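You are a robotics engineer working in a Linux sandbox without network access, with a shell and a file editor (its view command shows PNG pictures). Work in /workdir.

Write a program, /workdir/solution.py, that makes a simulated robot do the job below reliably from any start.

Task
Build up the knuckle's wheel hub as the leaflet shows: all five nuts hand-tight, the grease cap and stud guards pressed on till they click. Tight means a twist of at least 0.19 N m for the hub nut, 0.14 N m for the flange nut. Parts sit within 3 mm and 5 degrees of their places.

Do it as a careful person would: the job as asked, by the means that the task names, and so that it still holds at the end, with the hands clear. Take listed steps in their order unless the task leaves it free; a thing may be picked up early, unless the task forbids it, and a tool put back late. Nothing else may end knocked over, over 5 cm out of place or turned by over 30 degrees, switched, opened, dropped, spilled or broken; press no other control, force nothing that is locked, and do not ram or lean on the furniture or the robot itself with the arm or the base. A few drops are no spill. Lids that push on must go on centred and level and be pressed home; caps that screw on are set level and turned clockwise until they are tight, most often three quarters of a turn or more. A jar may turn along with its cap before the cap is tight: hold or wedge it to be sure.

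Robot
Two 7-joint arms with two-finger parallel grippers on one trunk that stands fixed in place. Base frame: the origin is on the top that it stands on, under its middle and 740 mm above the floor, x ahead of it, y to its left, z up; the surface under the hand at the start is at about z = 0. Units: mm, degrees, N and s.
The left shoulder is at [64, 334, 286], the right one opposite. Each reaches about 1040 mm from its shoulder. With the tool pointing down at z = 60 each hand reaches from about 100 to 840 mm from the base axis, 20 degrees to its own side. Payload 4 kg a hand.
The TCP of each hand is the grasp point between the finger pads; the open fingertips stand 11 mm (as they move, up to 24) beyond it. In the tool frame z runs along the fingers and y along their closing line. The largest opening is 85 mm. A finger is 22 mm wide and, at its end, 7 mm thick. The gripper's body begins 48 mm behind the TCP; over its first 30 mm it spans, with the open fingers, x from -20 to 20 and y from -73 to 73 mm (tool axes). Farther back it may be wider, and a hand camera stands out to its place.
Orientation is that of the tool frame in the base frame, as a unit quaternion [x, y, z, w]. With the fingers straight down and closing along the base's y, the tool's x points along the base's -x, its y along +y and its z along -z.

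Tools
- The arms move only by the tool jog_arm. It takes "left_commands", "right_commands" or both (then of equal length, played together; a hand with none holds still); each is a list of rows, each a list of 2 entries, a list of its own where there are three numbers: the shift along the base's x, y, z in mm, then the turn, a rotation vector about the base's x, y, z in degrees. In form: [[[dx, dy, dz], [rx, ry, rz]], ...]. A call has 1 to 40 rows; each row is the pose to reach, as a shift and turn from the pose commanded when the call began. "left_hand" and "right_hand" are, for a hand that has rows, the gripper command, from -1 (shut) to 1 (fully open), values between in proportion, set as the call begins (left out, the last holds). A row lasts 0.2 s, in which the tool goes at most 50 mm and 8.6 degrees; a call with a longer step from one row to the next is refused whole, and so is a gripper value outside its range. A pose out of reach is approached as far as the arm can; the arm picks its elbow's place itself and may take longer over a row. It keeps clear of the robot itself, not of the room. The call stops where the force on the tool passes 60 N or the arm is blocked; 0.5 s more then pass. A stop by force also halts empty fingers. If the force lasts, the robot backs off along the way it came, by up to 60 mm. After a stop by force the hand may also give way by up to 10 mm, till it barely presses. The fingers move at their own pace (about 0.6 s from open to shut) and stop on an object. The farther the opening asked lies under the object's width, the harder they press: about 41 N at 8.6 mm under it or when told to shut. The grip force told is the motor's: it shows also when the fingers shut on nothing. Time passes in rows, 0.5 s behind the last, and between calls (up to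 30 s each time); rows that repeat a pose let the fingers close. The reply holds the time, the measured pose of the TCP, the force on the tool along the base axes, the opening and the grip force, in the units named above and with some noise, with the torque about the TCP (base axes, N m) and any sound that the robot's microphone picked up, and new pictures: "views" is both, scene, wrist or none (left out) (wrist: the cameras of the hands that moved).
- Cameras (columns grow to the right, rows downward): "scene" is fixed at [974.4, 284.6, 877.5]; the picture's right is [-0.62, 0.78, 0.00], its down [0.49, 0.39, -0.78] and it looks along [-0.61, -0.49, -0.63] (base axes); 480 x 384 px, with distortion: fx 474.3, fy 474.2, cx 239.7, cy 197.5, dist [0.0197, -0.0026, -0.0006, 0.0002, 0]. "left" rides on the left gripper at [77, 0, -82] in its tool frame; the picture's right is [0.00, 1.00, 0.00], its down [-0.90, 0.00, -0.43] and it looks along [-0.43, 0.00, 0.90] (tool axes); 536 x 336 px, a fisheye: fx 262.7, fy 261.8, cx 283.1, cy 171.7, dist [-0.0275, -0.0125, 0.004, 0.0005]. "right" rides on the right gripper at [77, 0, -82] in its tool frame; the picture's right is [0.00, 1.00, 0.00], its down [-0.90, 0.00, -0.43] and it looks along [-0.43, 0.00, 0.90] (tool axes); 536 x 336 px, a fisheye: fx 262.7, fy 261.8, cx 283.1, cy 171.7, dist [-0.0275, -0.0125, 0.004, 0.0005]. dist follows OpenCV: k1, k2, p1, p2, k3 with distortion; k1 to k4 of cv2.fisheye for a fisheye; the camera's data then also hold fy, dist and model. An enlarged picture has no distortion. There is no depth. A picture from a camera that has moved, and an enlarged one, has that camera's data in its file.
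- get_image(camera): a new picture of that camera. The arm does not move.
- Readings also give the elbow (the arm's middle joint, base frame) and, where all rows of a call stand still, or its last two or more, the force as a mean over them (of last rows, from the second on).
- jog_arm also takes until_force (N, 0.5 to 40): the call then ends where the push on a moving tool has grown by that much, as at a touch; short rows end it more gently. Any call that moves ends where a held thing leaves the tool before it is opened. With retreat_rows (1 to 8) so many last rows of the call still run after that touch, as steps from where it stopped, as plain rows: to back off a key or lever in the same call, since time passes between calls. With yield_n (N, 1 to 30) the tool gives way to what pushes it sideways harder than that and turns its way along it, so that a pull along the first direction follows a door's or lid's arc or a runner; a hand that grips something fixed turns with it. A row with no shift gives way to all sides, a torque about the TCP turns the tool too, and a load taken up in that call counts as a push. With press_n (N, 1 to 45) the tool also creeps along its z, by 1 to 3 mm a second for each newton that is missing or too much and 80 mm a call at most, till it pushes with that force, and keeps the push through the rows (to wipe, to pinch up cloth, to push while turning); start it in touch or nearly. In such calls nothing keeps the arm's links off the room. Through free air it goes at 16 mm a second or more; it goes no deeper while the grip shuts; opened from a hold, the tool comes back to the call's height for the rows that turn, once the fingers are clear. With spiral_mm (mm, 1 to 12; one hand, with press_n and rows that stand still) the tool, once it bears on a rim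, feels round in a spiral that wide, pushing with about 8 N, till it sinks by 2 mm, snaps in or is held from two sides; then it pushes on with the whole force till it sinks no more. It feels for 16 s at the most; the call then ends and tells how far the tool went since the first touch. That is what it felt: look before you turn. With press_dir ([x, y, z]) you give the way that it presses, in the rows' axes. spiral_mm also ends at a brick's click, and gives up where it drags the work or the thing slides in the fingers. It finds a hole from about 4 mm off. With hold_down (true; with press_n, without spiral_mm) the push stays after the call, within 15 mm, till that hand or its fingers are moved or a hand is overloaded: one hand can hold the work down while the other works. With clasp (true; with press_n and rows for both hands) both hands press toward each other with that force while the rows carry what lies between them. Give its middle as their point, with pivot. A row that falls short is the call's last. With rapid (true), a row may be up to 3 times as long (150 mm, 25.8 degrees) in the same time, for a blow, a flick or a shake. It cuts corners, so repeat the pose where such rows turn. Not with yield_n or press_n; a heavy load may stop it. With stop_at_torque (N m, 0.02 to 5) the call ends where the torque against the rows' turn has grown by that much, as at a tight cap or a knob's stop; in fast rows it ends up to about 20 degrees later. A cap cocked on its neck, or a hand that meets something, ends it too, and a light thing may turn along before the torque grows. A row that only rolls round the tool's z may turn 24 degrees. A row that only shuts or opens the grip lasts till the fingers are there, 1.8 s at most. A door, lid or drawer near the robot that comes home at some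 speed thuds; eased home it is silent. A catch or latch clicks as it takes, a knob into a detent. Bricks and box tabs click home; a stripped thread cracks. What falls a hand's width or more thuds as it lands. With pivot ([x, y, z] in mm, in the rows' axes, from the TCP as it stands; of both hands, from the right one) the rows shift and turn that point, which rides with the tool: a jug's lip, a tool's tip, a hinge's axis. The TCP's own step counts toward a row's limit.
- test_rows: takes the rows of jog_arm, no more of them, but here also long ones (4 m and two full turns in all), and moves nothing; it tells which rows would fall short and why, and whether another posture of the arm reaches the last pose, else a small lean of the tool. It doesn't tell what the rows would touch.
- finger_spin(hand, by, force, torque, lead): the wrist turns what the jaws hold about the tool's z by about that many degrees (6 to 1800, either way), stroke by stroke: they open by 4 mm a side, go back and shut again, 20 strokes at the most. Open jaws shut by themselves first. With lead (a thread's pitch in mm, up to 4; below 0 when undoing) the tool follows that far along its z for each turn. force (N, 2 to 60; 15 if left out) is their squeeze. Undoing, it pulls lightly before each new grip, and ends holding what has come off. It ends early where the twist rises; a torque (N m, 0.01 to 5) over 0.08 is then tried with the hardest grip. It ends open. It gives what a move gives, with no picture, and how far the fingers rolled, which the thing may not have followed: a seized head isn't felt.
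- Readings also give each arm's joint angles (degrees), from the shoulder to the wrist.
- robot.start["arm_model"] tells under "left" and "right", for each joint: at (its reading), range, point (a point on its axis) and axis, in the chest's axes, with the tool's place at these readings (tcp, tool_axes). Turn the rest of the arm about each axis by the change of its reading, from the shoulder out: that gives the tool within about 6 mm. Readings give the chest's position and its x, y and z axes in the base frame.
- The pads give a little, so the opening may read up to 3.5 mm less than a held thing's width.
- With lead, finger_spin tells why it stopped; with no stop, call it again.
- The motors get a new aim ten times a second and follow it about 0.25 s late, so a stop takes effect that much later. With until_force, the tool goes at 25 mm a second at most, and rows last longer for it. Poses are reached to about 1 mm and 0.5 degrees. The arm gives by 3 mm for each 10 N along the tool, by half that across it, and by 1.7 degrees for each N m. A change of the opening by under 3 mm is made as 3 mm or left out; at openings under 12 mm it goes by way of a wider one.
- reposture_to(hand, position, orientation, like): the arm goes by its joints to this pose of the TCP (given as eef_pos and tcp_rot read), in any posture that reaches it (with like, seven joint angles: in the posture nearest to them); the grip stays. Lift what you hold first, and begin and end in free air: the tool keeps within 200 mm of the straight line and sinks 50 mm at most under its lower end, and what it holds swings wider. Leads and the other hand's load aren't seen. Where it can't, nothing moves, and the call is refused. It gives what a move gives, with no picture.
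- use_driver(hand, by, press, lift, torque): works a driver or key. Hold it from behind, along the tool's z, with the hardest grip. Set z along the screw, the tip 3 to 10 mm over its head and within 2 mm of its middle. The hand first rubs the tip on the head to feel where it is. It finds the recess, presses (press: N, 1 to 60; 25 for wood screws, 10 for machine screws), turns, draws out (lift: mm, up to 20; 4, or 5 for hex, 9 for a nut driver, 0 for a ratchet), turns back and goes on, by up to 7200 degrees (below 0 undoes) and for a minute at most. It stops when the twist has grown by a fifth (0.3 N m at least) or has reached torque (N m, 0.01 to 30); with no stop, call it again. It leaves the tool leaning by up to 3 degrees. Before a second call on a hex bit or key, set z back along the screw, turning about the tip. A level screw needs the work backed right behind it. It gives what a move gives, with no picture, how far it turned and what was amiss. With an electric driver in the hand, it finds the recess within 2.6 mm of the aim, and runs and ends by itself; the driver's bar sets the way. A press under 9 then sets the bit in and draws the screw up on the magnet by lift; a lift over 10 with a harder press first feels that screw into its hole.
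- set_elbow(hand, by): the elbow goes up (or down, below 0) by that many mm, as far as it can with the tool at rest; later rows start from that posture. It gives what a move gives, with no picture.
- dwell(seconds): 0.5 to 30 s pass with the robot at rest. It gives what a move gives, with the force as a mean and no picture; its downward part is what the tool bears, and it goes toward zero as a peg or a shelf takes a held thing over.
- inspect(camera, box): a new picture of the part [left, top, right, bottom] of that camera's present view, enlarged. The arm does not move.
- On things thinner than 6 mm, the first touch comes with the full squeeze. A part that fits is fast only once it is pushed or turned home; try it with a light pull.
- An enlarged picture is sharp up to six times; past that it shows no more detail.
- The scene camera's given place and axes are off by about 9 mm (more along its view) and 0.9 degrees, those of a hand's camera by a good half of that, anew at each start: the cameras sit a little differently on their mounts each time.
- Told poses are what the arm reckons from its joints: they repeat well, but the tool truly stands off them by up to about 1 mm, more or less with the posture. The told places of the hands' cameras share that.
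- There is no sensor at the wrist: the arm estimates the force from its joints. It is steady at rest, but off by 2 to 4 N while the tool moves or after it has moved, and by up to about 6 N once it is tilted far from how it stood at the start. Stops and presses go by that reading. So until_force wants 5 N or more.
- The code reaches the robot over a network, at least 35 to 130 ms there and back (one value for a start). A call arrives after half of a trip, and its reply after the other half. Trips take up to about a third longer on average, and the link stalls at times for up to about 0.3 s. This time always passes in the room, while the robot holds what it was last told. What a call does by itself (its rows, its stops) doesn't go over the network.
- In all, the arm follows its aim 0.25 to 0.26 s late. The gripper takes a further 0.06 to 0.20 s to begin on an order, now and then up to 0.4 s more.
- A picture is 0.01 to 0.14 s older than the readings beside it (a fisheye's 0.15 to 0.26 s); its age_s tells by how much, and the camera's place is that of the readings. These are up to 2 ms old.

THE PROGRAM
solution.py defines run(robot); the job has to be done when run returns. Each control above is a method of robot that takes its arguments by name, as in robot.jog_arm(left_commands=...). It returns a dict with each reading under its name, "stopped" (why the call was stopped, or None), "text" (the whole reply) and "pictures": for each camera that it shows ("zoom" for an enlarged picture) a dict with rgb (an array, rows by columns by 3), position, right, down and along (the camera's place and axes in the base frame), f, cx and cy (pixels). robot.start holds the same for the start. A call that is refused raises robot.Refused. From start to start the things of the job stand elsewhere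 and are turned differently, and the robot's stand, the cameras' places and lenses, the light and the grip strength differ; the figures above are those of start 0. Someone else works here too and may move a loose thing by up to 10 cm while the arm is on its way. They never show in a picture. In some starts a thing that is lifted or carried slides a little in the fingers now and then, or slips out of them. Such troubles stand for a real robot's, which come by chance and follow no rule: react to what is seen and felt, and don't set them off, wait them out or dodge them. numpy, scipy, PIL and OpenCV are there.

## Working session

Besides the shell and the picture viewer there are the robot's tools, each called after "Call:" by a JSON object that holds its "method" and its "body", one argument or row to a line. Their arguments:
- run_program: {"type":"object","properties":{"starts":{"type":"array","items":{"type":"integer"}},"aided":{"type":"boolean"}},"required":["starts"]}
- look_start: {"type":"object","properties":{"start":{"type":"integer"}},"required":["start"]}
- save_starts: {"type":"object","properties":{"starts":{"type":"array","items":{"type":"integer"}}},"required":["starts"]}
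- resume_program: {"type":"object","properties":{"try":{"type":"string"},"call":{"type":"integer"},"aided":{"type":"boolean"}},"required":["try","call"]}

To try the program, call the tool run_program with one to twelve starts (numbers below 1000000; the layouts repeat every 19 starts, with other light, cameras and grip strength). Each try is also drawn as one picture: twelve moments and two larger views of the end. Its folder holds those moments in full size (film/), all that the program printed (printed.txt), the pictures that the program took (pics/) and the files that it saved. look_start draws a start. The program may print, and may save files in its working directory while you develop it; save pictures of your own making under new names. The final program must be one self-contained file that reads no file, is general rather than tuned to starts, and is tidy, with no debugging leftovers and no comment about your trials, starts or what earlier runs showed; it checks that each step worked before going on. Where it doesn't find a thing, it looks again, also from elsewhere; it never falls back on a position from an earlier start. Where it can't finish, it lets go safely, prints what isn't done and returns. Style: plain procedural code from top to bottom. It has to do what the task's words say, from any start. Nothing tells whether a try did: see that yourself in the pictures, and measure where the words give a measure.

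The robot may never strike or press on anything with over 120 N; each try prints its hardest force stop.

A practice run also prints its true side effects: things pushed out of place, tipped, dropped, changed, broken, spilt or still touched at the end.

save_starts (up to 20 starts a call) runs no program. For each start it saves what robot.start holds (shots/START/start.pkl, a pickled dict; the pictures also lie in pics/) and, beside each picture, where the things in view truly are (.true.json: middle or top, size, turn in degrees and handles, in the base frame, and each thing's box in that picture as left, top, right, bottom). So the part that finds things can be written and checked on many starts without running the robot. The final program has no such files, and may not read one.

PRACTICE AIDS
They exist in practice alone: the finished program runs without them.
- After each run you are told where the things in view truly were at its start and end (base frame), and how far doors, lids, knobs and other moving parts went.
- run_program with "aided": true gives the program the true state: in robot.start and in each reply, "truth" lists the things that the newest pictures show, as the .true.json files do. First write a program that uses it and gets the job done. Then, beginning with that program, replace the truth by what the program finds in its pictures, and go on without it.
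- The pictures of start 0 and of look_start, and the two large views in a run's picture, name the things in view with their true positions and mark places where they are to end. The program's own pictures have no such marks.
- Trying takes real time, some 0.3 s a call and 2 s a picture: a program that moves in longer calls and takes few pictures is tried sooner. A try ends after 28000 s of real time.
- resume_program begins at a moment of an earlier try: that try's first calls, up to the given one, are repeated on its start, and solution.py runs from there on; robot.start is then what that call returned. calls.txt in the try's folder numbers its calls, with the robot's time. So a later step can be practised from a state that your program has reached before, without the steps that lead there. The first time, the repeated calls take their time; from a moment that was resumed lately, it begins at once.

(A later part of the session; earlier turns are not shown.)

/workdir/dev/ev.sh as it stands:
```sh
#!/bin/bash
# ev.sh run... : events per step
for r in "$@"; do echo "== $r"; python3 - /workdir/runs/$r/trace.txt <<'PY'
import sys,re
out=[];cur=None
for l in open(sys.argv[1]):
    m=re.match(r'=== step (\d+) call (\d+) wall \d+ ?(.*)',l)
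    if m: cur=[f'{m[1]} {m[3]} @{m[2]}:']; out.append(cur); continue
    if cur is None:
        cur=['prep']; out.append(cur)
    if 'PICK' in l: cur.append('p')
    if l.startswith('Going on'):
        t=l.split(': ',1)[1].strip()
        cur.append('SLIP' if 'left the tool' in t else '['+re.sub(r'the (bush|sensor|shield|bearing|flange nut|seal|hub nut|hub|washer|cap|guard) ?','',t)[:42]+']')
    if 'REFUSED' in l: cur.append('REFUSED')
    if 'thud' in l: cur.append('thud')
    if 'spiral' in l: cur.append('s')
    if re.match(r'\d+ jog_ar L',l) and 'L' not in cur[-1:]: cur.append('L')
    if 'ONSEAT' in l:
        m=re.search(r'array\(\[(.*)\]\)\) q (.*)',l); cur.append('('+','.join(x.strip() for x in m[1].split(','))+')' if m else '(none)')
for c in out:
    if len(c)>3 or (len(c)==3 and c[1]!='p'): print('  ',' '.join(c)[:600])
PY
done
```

Call:
{"method": "run_program", "body": {
  "starts": [114,77,78,82,85,87,88,92,94,84,89,91],
  "aided": true
}}

```text
start 114: the program ran to its end; ended at 2183 s after 655 calls; force stops 0; side effects: none; picture: runs/028_start114/film.png
truly, at the start (base frame, mm): splash shield middle [198.0, -703.0, 8.0], turned -178.0 degrees; bearing unit middle [407.0, -583.0, 24.0], turned 10.0 degrees; grease seal middle [415.0, -385.0, 4.0], turned -122.0 degrees; wheel hub middle [144.0, -14.0, 38.0], turned 0.0 degrees; hub washer middle [215.0, 85.0, 14.0], turned 90.0 degrees; guide bush middle [215.0, -68.0, 13.0], turned 42.0 degrees; guide bush middle [430.0, -90.0, 15.0], turned 27.0 degrees; speed sensor middle [233.0, -256.0, 29.0], turned 48.0 degrees; flange nut middle [410.0, 58.0, 7.0], turned -166.0 degrees; flange nut middle [65.0, 47.0, 7.0], turned -114.0 degrees; flange nut middle [283.0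, 83.0, 7.0], turned 135.0 degrees; flange nut middle [229.0, 162.0, 7.0], turned -125.0 degrees; hub nut middle [91.0, -177.0, 7.0], turned 164.0 degrees; grease cap middle [166.0, 154.0, 12.0], turned 96.0 degrees; stud guard middle [406.0, -228.0, 13.0], turned 37.0 degrees; stud guard middle [384.0, -97.0, 13.0], turned -113.0 degrees
truly, at the end (base frame, mm): splash shield middle [299.0, -316.0, 237.0], turned 90.0 degrees; bearing unit middle [315.0, -300.0, 231.0], turned 90.0 degrees; grease seal middle [316.0, -300.0, 255.0], turned -109.0 degrees; wheel hub middle [315.0, -300.0, 250.0], turned -90.0 degrees; hub washer middle [315.0, -300.0, 277.0], turned 30.0 degrees; guide bush middle [405.0, -362.0, 220.0], turned -34.0 degrees; guide bush middle [405.0, -234.0, 220.0], turned 11.0 degrees; speed sensor middle [274.0, -213.0, 237.0], turned -76.0 degrees; flange nut middle [279.0, -343.0, 243.0], turned 138.0 degrees; flange nut middle [351.0, -343.0, 243.0], turned 146.0 degrees; flange nut middle [351.0, -257.0, 243.0], turned 65.0 degrees; flange nut middle [279.0, -257.0, 243.0], turned 133.0 degrees; hub nut middle [315.0, -300.0, 285.0], turned 57.0 degrees; grease cap middle [315.0, -300.0, 288.0], turned 21.0 degrees; stud guard middle [280.0, -266.0, 278.0], turned 156.0 degrees; stud guard middle [350.0, -265.0, 278.0], turned -144.0 degrees
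finished at 2182.0 wall 3200

start 77: the program ran to its end; ended at 727 s after 333 calls; force stops 0; side effects: none; picture: runs/028_start77/film.png
truly, at the start (base frame, mm): splash shield middle [242.0, -581.0, 8.0], turned -2.0 degrees; bearing unit middle [405.0, -465.0, 24.0], turned -82.0 degrees; grease seal middle [410.0, -659.0, 4.0], turned 4.0 degrees; wheel hub middle [409.0, -74.0, 38.0], turned 98.0 degrees; hub washer middle [215.0, 85.0, 14.0], turned 90.0 degrees; guide bush middle [485.0, -288.0, 15.0], turned -124.0 degrees; guide bush middle [80.0, -175.0, 15.0], turned 135.0 degrees; speed sensor middle [195.0, 176.0, 19.0], turned 60.0 degrees; flange nut middle [158.0, -145.0, 7.0], turned 40.0 degrees; flange nut middle [244.0, 10.0, 7.0], turned -170.0 degrees; flange nut middle [294.0, -160.0, 7.0], turned -123.0 degrees; flange nut middle [450.0, 162.0, 7.0], turned -13.0 degrees; hub nut middle [314.0, 173.0, 7.0], turned -91.0 degrees; grease cap middle [420.0, -288.0, 12.0], turned -62.0 degrees; stud guard middle [281.0, -61.0, 13.0], turned 10.0 degrees; stud guard middle [373.0, 92.0, 13.0], turned 174.0 degrees
truly, at the end (base frame, mm): splash shield middle [242.0, -581.0, 8.0], turned -2.0 degrees; bearing unit middle [405.0, -465.0, 24.0], turned -82.0 degrees; grease seal middle [410.0, -659.0, 4.0], turned 4.0 degrees; wheel hub middle [409.0, -74.0, 38.0], turned 98.0 degrees; hub washer middle [215.0, 85.0, 14.0], turned 90.0 degrees; guide bush middle [361.0, -761.0, 15.0], turned 72.0 degrees; guide bush middle [405.0, -234.0, 220.0], turned -32.0 degrees; speed sensor middle [195.0, 176.0, 19.0], turned 60.0 degrees; flange nut middle [158.0, -145.0, 7.0], turned 40.0 degrees; flange nut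 middle [244.0, 10.0, 7.0], turned -170.0 degrees; flange nut middle [294.0, -160.0, 7.0], turned -123.0 degrees; flange nut middle [450.0, 162.0, 7.0], turned -13.0 degrees; hub nut middle [314.0, 173.0, 7.0], turned -91.0 degrees; grease cap middle [420.0, -288.0, 12.0], turned -62.0 degrees; stud guard middle [281.0, -61.0, 13.0], turned 10.0 degrees; stud guard middle [373.0, 92.0, 13.0], turned 174.0 degrees
^^^^
  File "solution.py", line 1673, in install
    raise RuntimeError(f'the {kind} could not be fitted')
RuntimeError: the bush could not be fitted

failed in step bush 724.5

start 78: the program ran to its end; ended at 1750 s after 659 calls; force stops 0; side effects: none; picture: runs/028_start78/film.png
truly, at the start (base frame, mm): splash shield middle [217.0, -626.0, 8.0], turned -30.0 degrees; bearing unit middle [310.0, -400.0, 24.0], turned -60.0 degrees; grease seal middle [396.0, -636.0, 4.0], turned -118.0 degrees; wheel hub middle [233.0, -56.0, 38.0], turned 175.0 degrees; hub washer middle [215.0, 185.0, 14.0], turned 90.0 degrees; guide bush middle [471.0, -332.0, 15.0], turned 17.0 degrees; guide bush middle [479.0, -217.0, 15.0], turned 103.0 degrees; speed sensor middle [224.0, 87.0, 8.0], turned -6.0 degrees; flange nut middle [324.0, 204.0, 7.0], turned 96.0 degrees; flange nut middle [147.0, 56.0, 7.0], turned -140.0 degrees; flange nut middle [394.0, -24.0, 7.0], turned 12.0 degrees; flange nut middle [443.0, 19.0, 7.0], turned -72.0 degrees; hub nut middle [48.0, 82.0, 7.0], turned -22.0 degrees; grease cap middle [84.0, -101.0, 12.0], turned 161.0 degrees; stud guard middle [455.0, 103.0, 13.0], turned 42.0 degrees; stud guard middle [431.0, -72.0, 13.0], turned -147.0 degrees
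truly, at the end (base frame, mm): 
 File "solution.py", line 1673, in install
    raise RuntimeError(f'the {kind} could not be fitted')
RuntimeError: the flange nut could not be fitted

failed in step flange nut 1747.3

start 82: the program ran to its end; ended at 1880 s after 548 calls; force stops 0; side effects: none; picture: runs/028_start82/film.png
truly, at the start (base frame, mm): splash shield middle [217.0, -703.0, 8.0], turned -74.0 degrees; bearing unit middle [419.0, -533.0, 24.0], turned 117.0 degrees; grease seal middle [466.0, -700.0, 4.0], turned 128.0 degrees; wheel hub middle [215.0, -65.0, 42.0], turned 90.0 degrees; hub washer middle [215.0, 85.0, 14.0], turned 90.0 degrees; guide bush middle [91.0, -11.0, 15.0], turned -142.0 degrees; guide bush middle [423.0, -285.0, 15.0], turned -59.0 degrees; speed sensor middle [130.0, -127.0, 19.0], turned 178.0 degrees; flange nut middle [180.0, -163.0, 7.0], turned 113.0 degrees; flange nut middle [354.0, 168.0, 7.0], turned 26.0 degrees; flange nut middle [434.0, -232.0, 7.0], turned -117.0 degrees; flange nut middle [496.0, -240.0, 7.0], turned -155.0 degrees; hub nut middle [414.0, 115.0, 7.0], turned -122.0 degrees; grease cap middle [408.0, -44.0, 12.0], turned 21.0 degrees; stud guard middle [442.0, -369.0, 13.0], turned 137.0 degrees; stud guard middle [459.0, -164.0, 13.0], turned -102.0 degrees
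truly, at the end (base frame, mm): splash shield middle [299.0, -315.0, 237.0], turned 90.0 degrees; bearing unit middle [315.0, -300.0, 231.0], turned 89.0 degrees; grease seal middle [316.0, -300.0, 255.0], turned 175.0 degrees; wheel hub middle [315.0, -300.0, 250.0], turned -1.0 degrees; hub washer middle [315.0, -300.0, 277.0], turned 29.0 degrees; guide bush middle [405.0, -362.0, 220.0], turned 128.0 degrees; guide bush middle [405.0, -234.0, 220.0], turned -91.0 degrees; speed sensor middle [274.0, -213.0, 237.0], turned 84.0 degrees; flange nut middle [351.0, -343.0, 243.0], turned -48.0 degrees; flange nut middle [279.0, -343.0, 243.0], turned -86.0 degrees; flange nut middle [351.0, -257.0, 243.0], turned -131.0 degrees; flange nut middle [279.0, -257.0, 243.0], turned -165.0 degrees; hub nut middle [315.0, -300.0, 285.0], turned -174.0 degrees; grease cap middle [315.0, -300.0, 288.0], turned -9.0 degrees; stud guard middle [350.0, -266.0, 278.0], turned 179.0 degrees; stud guard middle [281.0, -265.0, 278.0], turned -121.0 degrees
finished at 1878.7 wall 2810

start 85: the program ran to its end; ended at 2022 s after 603 calls; force stops 0; side effects: none; picture: runs/028_start85/film.png
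truly, at the start (base frame, mm): splash shield middle [159.0, -603.0, 8.0], turned -69.0 degrees; bearing unit middle [438.0, -487.0, 24.0], turned 114.0 degrees; grease seal middle [407.0, -620.0, 4.0], turned -104.0 degrees; wheel hub middle [226.0, -140.0, 36.0], turned 22.0 degrees; hub washer middle [215.0, 85.0, 14.0], turned 90.0 degrees; guide bush middle [475.0, -77.0, 15.0], turned 52.0 degrees; guide bush middle [57.0, -239.0, 15.0], turned -178.0 degrees; speed sensor middle [173.0, -221.0, 29.0], turned -165.0 degrees; flange nut middle [403.0, 5.0, 7.0], turned 91.0 degrees; flange nut middle [25.0, -141.0, 7.0], turned 39.0 degrees; flange nut middle [414.0, -274.0, 7.0], turned -102.0 degrees; flange nut middle [425.0, -53.0, 7.0], turned 155.0 degrees; hub nut middle [302.0, 193.0, 7.0], turned -173.0 degrees; grease cap middle [307.0, 90.0, 12.0], turned -56.0 degrees; stud guard middle [388.0, 127.0, 13.0], turned 44.0 degrees; stud guard middle [431.0, -233.0, 13.0], turned -82.0 degrees
truly, at the end (base frame, mm): splash shield middle [298.0, -315.0, 237.0], turned 90.0 degrees; bearing unit middle [315.0, -300.0, 231.0], turned 90.0 degrees; grease seal middle [315.0, -300.0, 255.0], turned -58.0 degrees; wheel hub middle [315.0, -300.0, 250.0], turned 90.0 degrees; hub washer middle [315.0, -300.0, 277.0], turned 30.0 degrees; guide bush middle [405.0, -234.0, 220.0], turned 40.0 degrees; guide bush middle [405.0, -362.0, 220.0], turned 42.0 degrees; speed sensor middle [274.0, -213.0, 237.0], turned 61.0 degrees; flange nut middle [351.0, -343.0, 243.0], turned 10.0 degrees; flange nut middle [279.0, -257.0, 243.0], turned 69.0 degrees; flange nut middle [351.0, -257.0, 243.0], turned -69.0 degrees; flange nut middle [279.0, -343.0, 243.0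], turned 70.0 degrees; hub nut middle [315.0, -300.0, 285.0], turned 115.0 degrees; grease cap middle [315.0, -300.0, 288.0], turned -101.0 degrees; stud guard middle [350.0, -334.0, 278.0], turned -5.0 degrees; stud guard middle [281.0, -335.0, 278.0], turned 162.0 degrees
finished at 2020.3 wall 2927

start 87: the program ran to its end; ended at 2119 s after 640 calls; force stops 0; side effects: none; picture: runs/028_start87/film.png
truly, at the start (base frame, mm): splash shield middle [178.0, -582.0, 8.0], turned -83.0 degrees; bearing unit middle [375.0, -564.0, 24.0], turned -172.0 degrees; grease seal middle [416.0, -712.0, 4.0], turned -168.0 degrees; wheel hub middle [273.0, -127.0, 36.0], turned 49.0 degrees; hub washer middle [215.0, 85.0, 14.0], turned 90.0 degrees; guide bush middle [475.0, -37.0, 15.0], turned 87.0 degrees; guide bush middle [384.0, 8.0, 15.0], turned -15.0 degrees; speed sensor middle [267.0, -20.0, 8.0], turned 153.0 degrees; flange nut middle [105.0, -89.0, 7.0], turned 52.0 degrees; flange nut middle [365.0, 242.0, 7.0], turned 62.0 degrees; flange nut middle [288.0, 152.0, 7.0], turned -128.0 degrees; flange nut middle [286.0, 41.0, 7.0], turned 126.0 degrees; hub nut middle [195.0, 170.0, 7.0], turned -158.0 degrees; grease cap middle [412.0, 78.0, 12.0], turned -25.0 degrees; stud guard middle [459.0, -166.0, 13.0], turned -147.0 degrees; stud guard middle [421.0, -257.0, 13.0], turned -73.0 degrees
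truly, at the end (base frame, mm): splash shield middle [299.0, -317.0, 237.0], turned 90.0 degrees; bearing unit middle [315.0, -300.0, 231.0], turned -90.0 degrees; grease seal middle [316.0, -301.0, 255.0], turned -108.0 degrees; wheel hub middle [315.0, -300.0, 250.0], turned -90.0 degrees; hub washer middle [315.0, -300.0, 277.0], turned 30.0 degrees; guide bush middle [405.0, -362.0, 220.0], turned 41.0 degrees; guide bush middle [405.0, -234.0, 220.0], turned -43.0 degrees; speed sensor middle [274.0, -213.0, 237.0], turned -111.0 degrees; flange nut middle [351.0, -343.0, 243.0], turned -77.0 degrees; flange nut middle [279.0, -257.0, 243.0], turned 30.0 degrees; flange nut middle [351.0, -257.0, 243.0], turned 155.0 degrees; flange nut middle [279.0, -343.0, 243.0], turned 45.0 degrees; hub nut middle [315.0, -300.0, 285.0], turned 117.0 degrees; grease cap middle [315.0, -300.0, 288.0], turned -69.0 degrees; stud guard middle [281.0, -335.0, 278.0], turned -164.0 degrees; stud guard middle [281.0, -266.0, 278.0], turned 65.0 degrees
finished at 2117.8 wall 3159

start 88: the program ran to its end; ended at 1888 s after 521 calls; force stops 0; side effects: none; picture: runs/028_start88/film.png
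truly, at the start (base frame, mm): splash shield middle [225.0, -552.0, 8.0], turned 124.0 degrees; bearing unit middle [431.0, -491.0, 24.0], turned 41.0 degrees; grease seal middle [444.0, -682.0, 4.0], turned 132.0 degrees; wheel hub middle [219.0, 34.0, 34.0], turned 108.0 degrees; hub washer middle [215.0, 85.0, 14.0], turned 90.0 degrees; guide bush middle [354.0, -136.0, 15.0], turned 124.0 degrees; guide bush middle [144.0, 149.0, 15.0], turned -73.0 degrees; speed sensor middle [205.0, -283.0, 29.0], turned -10.0 degrees; flange nut middle [154.0, -113.0, 7.0], turned -106.0 degrees; flange nut middle [346.0, 178.0, 7.0], turned 4.0 degrees; flange nut middle [431.0, -367.0, 7.0], turned 138.0 degrees; flange nut middle [468.0, -273.0, 7.0], turned -92.0 degrees; hub nut middle [399.0, 77.0, 7.0], turned 106.0 degrees; grease cap middle [480.0, -108.0, 12.0], turned -148.0 degrees; stud guard middle [455.0, -196.0, 13.0], turned 44.0 degrees; stud guard middle [394.0, -185.0, 13.0], turned 124.0 degrees
truly, at the end (base frame, mm): splash shield middle [298.0, -316.0, 237.0], turned 90.0 degrees; bearing unit middle [315.0, -300.0, 231.0], turned 90.0 degrees; grease seal middle [315.0, -300.0, 255.0], turned 176.0 degrees; wheel hub middle [315.0, -300.0, 250.0], turned 0.0 degrees; hub washer middle [220.0, 64.0, 8.0], turned 102.0 degrees; guide bush middle [405.0, -234.0, 220.0], turned 122.0 degrees; guide bush middle [405.0, -362.0, 220.0], turned -163.0 degrees; speed sensor middle [274.0, -213.0, 237.0], turned 160.0 degrees; flange nut middle [351.0, -257.0, 243.0], turned -145.0 degrees; flange nut middle [279.0, -343.0, 243.0], turned -30.0 degrees; flange nut middle [279.0, -257.0, 243.0], turned -168.0 degrees; flange nut middle [351.0, -343.0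, 243.0], turned -82.0 degrees; hub nut middle [399.0, 77.0, 7.0], turned 106.0 degrees; grease cap middle [480.0, -108.0, 12.0], turned -148.0 degrees; stud guard middle [455.0, -196.0, 13.0], turned 44.0 degrees; stud guard middle [394.0, -185.0, 13.0], turned 124.0 degrees
^^
  File "solution.py", line 1673, in install
    raise RuntimeError(f'the {kind} could not be fitted')
RuntimeError: the washer could not be fitted

failed in step washer 1888.2

start 92: the program ran to its end; ended at 1887 s after 551 calls; force stops 0; side effects: none; picture: runs/028_start92/film.png
truly, at the start (base frame, mm): splash shield middle [260.0, -685.0, 8.0], turned -95.0 degrees; bearing unit middle [407.0, -507.0, 24.0], turned 156.0 degrees; grease seal middle [436.0, -731.0, 4.0], turned 146.0 degrees; wheel hub middle [339.0, 187.0, 38.0], turned -108.0 degrees; hub washer middle [215.0, 85.0, 14.0], turned 90.0 degrees; guide bush middle [387.0, -84.0, 15.0], turned 91.0 degrees; guide bush middle [91.0, -59.0, 15.0], turned -142.0 degrees; speed sensor middle [200.0, 124.0, 19.0], turned -53.0 degrees; flange nut middle [347.0, 68.0, 7.0], turned -57.0 degrees; flange nut middle [159.0, -165.0, 7.0], turned -104.0 degrees; flange nut middle [374.0, -24.0, 7.0], turned 91.0 degrees; flange nut middle [431.0, -203.0, 7.0], turned -100.0 degrees; hub nut middle [143.0, -71.0, 7.0], turned -148.0 degrees; grease cap middle [251.0, -150.0, 12.0], turned -71.0 degrees; stud guard middle [477.0, -93.0, 13.0], turned 27.0 degrees; stud guard middle [448.0, -259.0, 13.0], turned -1.0 degrees
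truly, at the end (base frame, mm): splash shield middle [300.0, -315.0, 237.0], turned 90.0 degrees; bearing unit middle [315.0, -300.0, 231.0], turned -91.0 degrees; grease seal middle [315.0, -300.0, 255.0], turned -154.0 degrees; wheel hub middle [315.0, -300.0, 250.0], turned -180.0 degrees; hub washer middle [314.0, -300.0, 277.0], turned 29.0 degrees; guide bush middle [405.0, -234.0, 220.0], turned 74.0 degrees; guide bush middle [405.0, -362.0, 220.0], turned 141.0 degrees; speed sensor middle [274.0, -213.0, 237.0], turned -35.0 degrees; flange nut middle [279.0, -257.0, 243.0], turned -106.0 degrees; flange nut middle [351.0, -343.0, 243.0], turned 99.0 degrees; flange nut middle [351.0, -257.0, 243.0], turned 66.0 degrees; flange nut middle [279.0, -343.0, 243.0], turned 75.0 degrees; hub nut middle [315.0, -300.0, 285.0], turned 129.0 degrees; grease cap middle [315.0, -300.0, 288.0], turned -86.0 degrees; stud guard middle [280.0, -266.0, 278.0], turned 11.0 degrees; stud guard middle [349.0, -265.0, 278.0], turned 29.0 degrees
finished at 1885.5 wall 2837

start 94: the program ran to its end; ended at 2411 s after 758 calls; force stops 0; side effects: none; picture: runs/028_start94/film.png
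truly, at the start (base frame, mm): splash shield middle [246.0, -597.0, 8.0], turned -180.0 degrees; bearing unit middle [412.0, -616.0, 24.0], turned -169.0 degrees; grease seal middle [433.0, -471.0, 4.0], turned 35.0 degrees; wheel hub middle [81.0, -125.0, 38.0], turned -73.0 degrees; hub washer middle [215.0, 85.0, 14.0], turned 90.0 degrees; guide bush middle [282.0, 16.0, 15.0], turned -24.0 degrees; guide bush middle [171.0, 17.0, 15.0], turned -124.0 degrees; speed sensor middle [283.0, -36.0, 19.0], turned -68.0 degrees; flange nut middle [457.0, -329.0, 7.0], turned 135.0 degrees; flange nut middle [379.0, -46.0, 7.0], turned 167.0 degrees; flange nut middle [462.0, -248.0, 7.0], turned -121.0 degrees; flange nut middle [379.0, -161.0, 7.0], turned 75.0 degrees; hub nut middle [111.0, 58.0, 7.0], turned 141.0 degrees; grease cap middle [319.0, 132.0, 12.0], turned 112.0 degrees; stud guard middle [445.0, -134.0, 13.0], turned 149.0 degrees; stud guard middle [265.0, -166.0, 13.0], turned 111.0 degrees
truly, at the end (base frame, mm): splash shield middle [300.0, -315.0, 237.0], turned 90.0 degrees; bearing unit middle [315.0, -300.0, 231.0], turned -90.0 degrees; grease seal middle [315.0, -300.0, 255.0], turned 65.0 degrees; wheel hub middle [315.0, -300.0, 250.0], turned -90.0 degrees; hub washer middle [315.0, -300.0, 277.0], turned 30.0 degrees; guide bush middle [405.0, -362.0, 220.0], turned -84.0 degrees; guide bush middle [405.0, -234.0, 220.0], turned -179.0 degrees; speed sensor middle [274.0, -213.0, 237.0], turned -131.0 degrees; flange nut middle [279.0, -343.0, 243.0], turned 93.0 degrees; flange nut middle [279.0, -257.0, 243.0], turned 135.0 degrees; flange nut middle [351.0, -257.0, 243.0], turned -83.0 degrees; flange nut middle [351.0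, -343.0, 243.0], turned -168.0 degrees; hub nut middle [315.0, -300.0, 285.0], turned 45.0 degrees; grease cap middle [315.0, -300.0, 288.0], turned 51.0 degrees; stud guard middle [281.0, -265.0, 278.0], turned 119.0 degrees; stud guard middle [349.0, -335.0, 278.0], turned -28.0 degrees
finished at 2409.6 wall 3370

start 84: the program ran to its end; ended at 2072 s after 610 calls; force stops 0; side effects: none; picture: runs/028_start84/film.png
truly, at the start (base frame, mm): splash shield middle [173.0, -528.0, 8.0], turned 146.0 degrees; bearing unit middle [433.0, -414.0, 24.0], turned -72.0 degrees; grease seal middle [448.0, -559.0, 4.0], turned -64.0 degrees; wheel hub middle [263.0, -30.0, 38.0], turned -52.0 degrees; hub washer middle [215.0, 135.0, 14.0], turned 90.0 degrees; guide bush middle [293.0, 166.0, 15.0], turned -140.0 degrees; guide bush middle [381.0, 142.0, 15.0], turned -5.0 degrees; speed sensor middle [183.0, -275.0, 29.0], turned -55.0 degrees; flange nut middle [391.0, 42.0, 7.0], turned 24.0 degrees; flange nut middle [469.0, -208.0, 7.0], turned -61.0 degrees; flange nut middle [459.0, -138.0, 7.0], turned -115.0 degrees; flange nut middle [470.0, 134.0, 7.0], turned -114.0 degrees; hub nut middle [97.0, 236.0, 7.0], turned 171.0 degrees; grease cap middle [381.0, 254.0, 12.0], turned -72.0 degrees; stud guard middle [56.0, -101.0, 13.0], turned -88.0 degrees; stud guard middle [450.0, 10.0, 13.0], turned -96.0 degrees
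truly, at the end (base frame, mm): splash shield middle [299.0, -265.0, 237.0], turned 90.0 degrees; bearing unit middle [315.0, -250.0, 231.0], turned -90.0 degrees; grease seal middle [315.0, -250.0, 255.0], turned -18.0 degrees; wheel hub middle [315.0, -250.0, 250.0], turned -90.0 degrees; hub washer middle [315.0, -250.0, 277.0], turned 30.0 degrees; guide bush middle [405.0, -312.0, 220.0], turned 162.0 degrees; guide bush middle [405.0, -184.0, 220.0], turned -36.0 degrees; speed sensor middle [274.0, -163.0, 237.0], turned 128.0 degrees; flange nut middle [279.0, -207.0, 243.0], turned -48.0 degrees; flange nut middle [351.0, -207.0, 243.0], turned -73.0 degrees; flange nut middle [351.0, -293.0, 243.0], turned -140.0 degrees; flange nut middle [279.0, -293.0, 243.0], turned 157.0 degrees; hub nut middle [315.0, -250.0, 285.0], turned 72.0 degrees; grease cap middle [315.0, -250.0, 288.0], turned -114.0 degrees; stud guard middle [350.0, -285.0, 278.0], turned 178.0 degrees; stud guard middle [280.0, -285.0, 278.0], turned -123.0 degrees
finished at 2070.9 wall 3125

start 89: the program ran to its end; ended at 1935 s after 585 calls; force stops 0; side effects: none; picture: runs/028_start89/film.png
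truly, at the start (base frame, mm): splash shield middle [225.0, -696.0, 8.0], turned -62.0 degrees; bearing unit middle [435.0, -463.0, 24.0], turned 180.0 degrees; grease seal middle [417.0, -355.0, 4.0], turned -177.0 degrees; wheel hub middle [165.0, -96.0, 38.0], turned -60.0 degrees; hub washer middle [215.0, 85.0, 14.0], turned 90.0 degrees; guide bush middle [190.0, 12.0, 15.0], turned 7.0 degrees; guide bush middle [481.0, 33.0, 15.0], turned -176.0 degrees; speed sensor middle [392.0, -195.0, 19.0], turned -62.0 degrees; flange nut middle [277.0, 22.0, 7.0], turned -117.0 degrees; flange nut middle [483.0, -33.0, 7.0], turned -121.0 degrees; flange nut middle [119.0, 69.0, 7.0], turned -130.0 degrees; flange nut middle [381.0, 154.0, 7.0], turned -11.0 degrees; hub nut middle [381.0, -97.0, 7.0], turned 75.0 degrees; grease cap middle [422.0, 73.0, 12.0], turned 60.0 degrees; stud guard middle [323.0, -142.0, 13.0], turned -55.0 degrees; stud guard middle [424.0, -56.0, 13.0], turned 173.0 degrees
truly, at the end (base frame, mm): splash shield middle [298.0, -316.0, 237.0], turned 90.0 degrees; bearing unit middle [315.0, -300.0, 231.0], turned -90.0 degrees; grease seal middle [315.0, -300.0, 255.0], turned -157.0 degrees; wheel hub middle [315.0, -300.0, 250.0], turned -90.0 degrees; hub washer middle [315.0, -300.0, 277.0], turned 30.0 degrees; guide bush middle [405.0, -234.0, 220.0], turned -53.0 degrees; guide bush middle [405.0, -362.0, 220.0], turned 142.0 degrees; speed sensor middle [274.0, -213.0, 237.0], turned -139.0 degrees; flange nut middle [279.0, -257.0, 243.0], turned 156.0 degrees; flange nut middle [351.0, -343.0, 243.0], turned -169.0 degrees; flange nut middle [351.0, -257.0, 243.0], turned 140.0 degrees; flange nut middle [279.0, -343.0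, 243.0], turned -104.0 degrees; hub nut middle [315.0, -300.0, 285.0], turned 26.0 degrees; grease cap middle [315.0, -300.0, 288.0], turned 15.0 degrees; stud guard middle [349.0, -265.0, 278.0], turned -85.0 degrees; stud guard middle [280.0, -266.0, 278.0], turned 125.0 degrees
finished at 1933.7 wall 3004

start 91: the program ran to its end; ended at 1863 s after 564 calls; force stops 0; side effects: none; picture: runs/028_start91/film.png
truly, at the start (base frame, mm): splash shield middle [178.0, -684.0, 8.0], turned 35.0 degrees; bearing unit middle [336.0, -484.0, 24.0], turned -75.0 degrees; grease seal middle [422.0, -758.0, 4.0], turned -25.0 degrees; wheel hub middle [138.0, -89.0, 38.0], turned -155.0 degrees; hub washer middle [215.0, 85.0, 14.0], turned 90.0 degrees; guide bush middle [480.0, 24.0, 15.0], turned -107.0 degrees; guide bush middle [400.0, 4.0, 15.0], turned -130.0 degrees; speed sensor middle [329.0, 98.0, 19.0], turned 148.0 degrees; flange nut middle [405.0, 67.0, 7.0], turned 150.0 degrees; flange nut middle [129.0, 47.0, 7.0], turned -25.0 degrees; flange nut middle [401.0, -356.0, 7.0], turned -173.0 degrees; flange nut middle [462.0, 131.0, 7.0], turned -179.0 degrees; hub nut middle [460.0, -316.0, 7.0], turned 87.0 degrees; grease cap middle [429.0, 181.0, 12.0], turned 85.0 degrees; stud guard middle [135.0, 8.0, 13.0], turned 169.0 degrees; stud guard middle [360.0, -135.0, 13.0], turned -39.0 degrees
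truly, at the end (base frame, mm): splash shield middle [298.0, -315.0, 237.0], turned 90.0 degrees; bearing unit middle [315.0, -300.0, 231.0], turned -90.0 degrees; grease seal middle [315.0, -300.0, 255.0], turned 34.0 degrees; wheel hub middle [315.0, -300.0, 250.0], turned 180.0 degrees; hub washer middle [316.0, -300.0, 277.0], turned 30.0 degrees; guide bush middle [405.0, -362.0, 220.0], turned -150.0 degrees; guide bush middle [405.0, -234.0, 220.0], turned -155.0 degrees; speed sensor middle [274.0, -213.0, 237.0], turned -154.0 degrees; flange nut middle [279.0, -343.0, 243.0], turned 62.0 degrees; flange nut middle [279.0, -257.0, 243.0], turned -109.0 degrees; flange nut middle [351.0, -257.0, 243.0], turned 176.0 degrees; flange nut middle [351.0, -343.0, 243.0], turned 101.0 degrees; hub nut middle [315.0, -300.0, 285.0], turned 72.0 degrees; grease cap middle [315.0, -300.0, 288.0], turned 40.0 degrees; stud guard middle [281.0, -265.0, 278.0], turned 85.0 degrees; stud guard middle [350.0, -265.0, 278.0], turned -43.0 degrees
finished at 1861.4 wall 2876
```

```bash
cd /workdir; dev/ev.sh 028_start77 028_start78 028_start88 028_start114 028_start82 028_start85 028_start87 028_start92 028_start94 028_start84 028_start89 028_start91
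```

```text
== 028_start77
   0 bush @69: p [is not in the fingers] p (1.1,0.1,0.6)
   1 bush @103: p [is no longer where it was] p p p [is no longer where it was] p p [is no longer where it was] p p [is no longer where it was] p [is no longer where it was] p [is no longer where it was] p [is no longer where it was] p [is no longer where it was]
== 028_start78
   2 sensor @105: p s (0.,0.4,0.4)
   5 flange nut @173: p s (9.7,0.3,1.4) (-0.7,0.9,0.8)
   6 flange nut @206: p s (10.8,0.3,1.1) (1.2,0.4,1.1)
   7 flange nut @241: p s (9.5,0.5,0.9) (-2.,1.,2.2)
   8 flange nut @275: p SLIP (none) (none) p (none) (none) p (none) (none) p (none) (none) p (none) (none) p (none) (none) p (none) (none) p (none) (none) p (none) (none) p (none) (none) p (none) (none) p (none) (none) p (none)
== 028_start88
   2 sensor @106: L p s (-0.1,0.6,0.1)
   5 flange nut @206: p s (10.2,0.1,0.7) (1.1,0.2,1.1)
   6 flange nut @239: p s (9.1,0.4,0.9) (-1.1,2.1,1.3)
   7 flange nut @273: p thud SLIP (none) p s (11.4,0.8,0.9) (-1.3,1.,0.5)
   8 flange nut @325: p s (9.3,1.1,0.7) (-1.9,1.5,0.6)
   10 hub @382: p p [is no longer where it was] p s (1.2,1.,0.1)
   11 washer @456: p [is not in the fingers] [there is no way to grasp ] [there is no way to grasp ] [there is no way to grasp ] [there is no way to grasp ]
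== 028_start114
   1 bush @88: p s (0.7,1.4,0.8)
   2 sensor @138: L p [is no longer where it was] p (-0.8,2.3,0.2)
   5 flange nut @251: p s (10.4,0.5,1.) (-2.1,1.6,0.3)
   6 flange nut @286: p s (8.2,0.9,0.5) (-1.2,1.2,0.4)
   7 flange nut @322: p s (9.6,0.7,1.1) (-2.8,1.7,0.5)
   8 flange nut @356: p p s (9.9,1.3,1.1) (-0.7,1.3,0.8)
   12 hub nut @486: p [is not in the fingers] p s (8.6,2.3,0.2) (-1.5,2.3,0.9)
   13 cap @534: (0.3,1.4,0.2) p (-0.4,1.5,0.8)
   15 guard @582: p s (3.3,0.6,0.2)
   16 guard @608: p s (2.9,0.5,0.5)
== 028_start82
   5 flange nut @174: p s (10.5,0.4,0.9) (1.6,0.6,0.4)
   6 flange nut @207: p s (10.,0.2,0.9) (-1.8,1.7,1.)
   7 flange nut @240: p s (10.2,0.6,0.7) (-0.3,1.,0.7)
   8 flange nut @273: L p s (9.9,0.9,0.8) (-1.7,1.9,0.4)
   12 hub nut @392: p s (6.8,1.8,0.4) (-1.7,1.9,0.6)
   13 cap @425: (1.4,0.8,0.3) p (-1.3,0.6,0.7)
   16 guard @496: p s (3.5,0.5,0.3)
== 028_start85
   2 sensor @112: p s (-0.9,0.7,0.1)
   3 shield @142: p thud SLIP (none) p (1.7,0.8,0.3)
   5 flange nut @206: p s (10.9,0.6,1.) (0.8,0.3,0.8)
   6 flange nut @240: p s (10.3,0.5,0.9) (-2.1,1.3,0.5)
   7 flange nut @275: p s (10.7,0.1,1.) (-1.6,1.4,0.4)
   8 flange nut @310: p s (8.7,0.6,0.8) (-2.1,1.5,0.4)
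   10 hub @364: p p (1.,0.9,0.2)
   12 hub nut @436: p [is not in the fingers] p s (7.,1.3,0.2) (-2.1,1.3,0.4)
   13 cap @484: (1.,0.7,0.2) p (-0.5,0.1,0.5)
== 028_start87
   2 sensor @106: p [the fingers touched something at ] p p (-0.3,0.5,0.2)
   5 flange nut @234: p [is no longer where it was] p s (9.8,0.3,0.9) (0.3,0.6,1.1)
   6 flange nut @272: p s (10.,0.6,0.9) (-2.1,1.8,1.1)
   7 flange nut @307: p s (9.8,0.9,1.) (-1.2,1.4,0.6)
   8 flange nut @343: p s (9.5,0.8,0.8) (0.5,0.7,1.)
   10 hub @400: p p (0.8,0.5,0.1)
   12 hub nut @483: p s (7.,1.7,1.7) (-1.2,1.3,1.6)
   13 cap @519: (1.,0.6,0.1) p (-0.6,0.5,0.5)
   15 guard @565: p s (2.1,1.,0.3)
   16 guard @592: p s (2.3,1.1,0.2)
== 028_start92
   2 sensor @111: p s (-0.1,0.8,0.4)
   5 flange nut @181: p [is no longer where it was] p s (10.,0.8,0.9) (-1.3,1.,0.5)
   6 flange nut @219: p s (11.,0.4,0.9) (1.3,0.2,0.7)
   7 flange nut @254: p s (9.4,1.4,1.3) (-1.6,2.6,0.6)
   8 flange nut @291: p s (8.8,0.9,0.6) (-3.6,1.2,2.5)
   12 hub nut @398: p s (7.2,2.4,1.4) (-1.5,1.9,1.1)
   13 cap @432: (0.5,1.8,0.2) p (-1.,1.2,0.5)
   15 guard @478: p s (2.5,0.2,0.2)
   16 guard @503: p s (3.5,0.8,0.3)
== 028_start94
   4 bearing @157: p s (-1.1,1.1,0.5)
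   5 flange nut @180: p [is not in the fingers] p s (10.,0.7,0.9) (0.6,0.3,1.)
   6 flange nut @226: p s (10.5,0.3,1.) (-0.2,1.4,0.6)
   7 flange nut @260: p s (10.8,1.4,1.) (0.1,1.5,0.9)
   8 flange nut @294: p thud SLIP (none) (none) p SLIP (none) (none) p (none) p (none) p [is no longer where it was] (none) p [does not lie as it seemed] (none) (none) p (none) p (none) p [is no longer where it was] (none) p s (9.8,0.2,0.8) (0.6,0.4,1.)
   12 hub nut @594: p s (7.5,1.7,0.5) (-1.5,1.4,0.4)
   13 cap @629: (0.5,0.6,0.1) p (-1.,0.6,0.6)
   17 guard @722: p s (1.6,0.2,0.2)
== 028_start84
   4 bearing @153: p SLIP SLIP p (-1.1,0.6,0.2)
   5 flange nut @188: p [is no longer where it was] p s (10.2,0.2,0.6) (1.4,0.2,1.)
   6 flange nut @227: p s (10.6,0.4,1.) (-0.6,0.6,0.8)
   7 flange nut @261: p s (9.8,0.8,0.8) (-0.6,1.2,0.6)
   8 flange nut @295: p s (10.9,0.7,0.8) (-1.3,2.,0.7)
   12 hub nut @388: p s (7.4,1.7,0.3) (-1.,1.7,1.7)
   13 cap @423: (0.4,0.8,0.1) p (-0.8,0.9,0.4)
   17 guard @515: L SLIP L p p s (2.2,0.7,0.2)
== 028_start89
   4 bearing @198: p s (-0.1,0.1,0.5)
   5 flange nut @222: p s (10.2,0.2,0.7) (0.8,0.4,1.1)
   6 flange nut @256: p s (9.9,0.6,1.2) (-2.7,1.4,2.3)
   7 flange nut @290: p s (10.1,0.5,1.) (1.,0.2,0.9)
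   8 flange nut @325: p s (10.2,0.3,1.3) (0.6,0.4,1.1)
   12 hub nut @430: p s (7.6,1.3,0.5) (-1.6,1.4,0.6)
   13 cap @464: (1.,0.9,0.2) p (-1.1,0.6,0.5)
   15 guard @510: p s (2.7,0.3,0.2)
   16 guard @535: p s (2.5,0.6,0.1)
== 028_start91
   2 sensor @138: p s (-0.4,0.9,0.3)
   4 bearing @182: p s (-0.5,1.4,0.3)
   5 flange nut @212: p s (9.7,0.7,1.) (1.,0.7,1.1)
   6 flange nut @246: p s (9.3,0.8,1.2) (-0.5,1.2,0.9)
   7 flange nut @280: p s (9.3,1.7,1.2) (-1.2,1.7,0.4)
   8 flange nut @317: p s (10.7,0.2,0.8) (-2.1,2.3,1.)
   12 hub nut @415: p s (7.9,2.1,0.9) (-2.3,2.1,1.5)
   13 cap @448: (0.7,0.4,0.2) p (-1.2,0.3,0.7)
```

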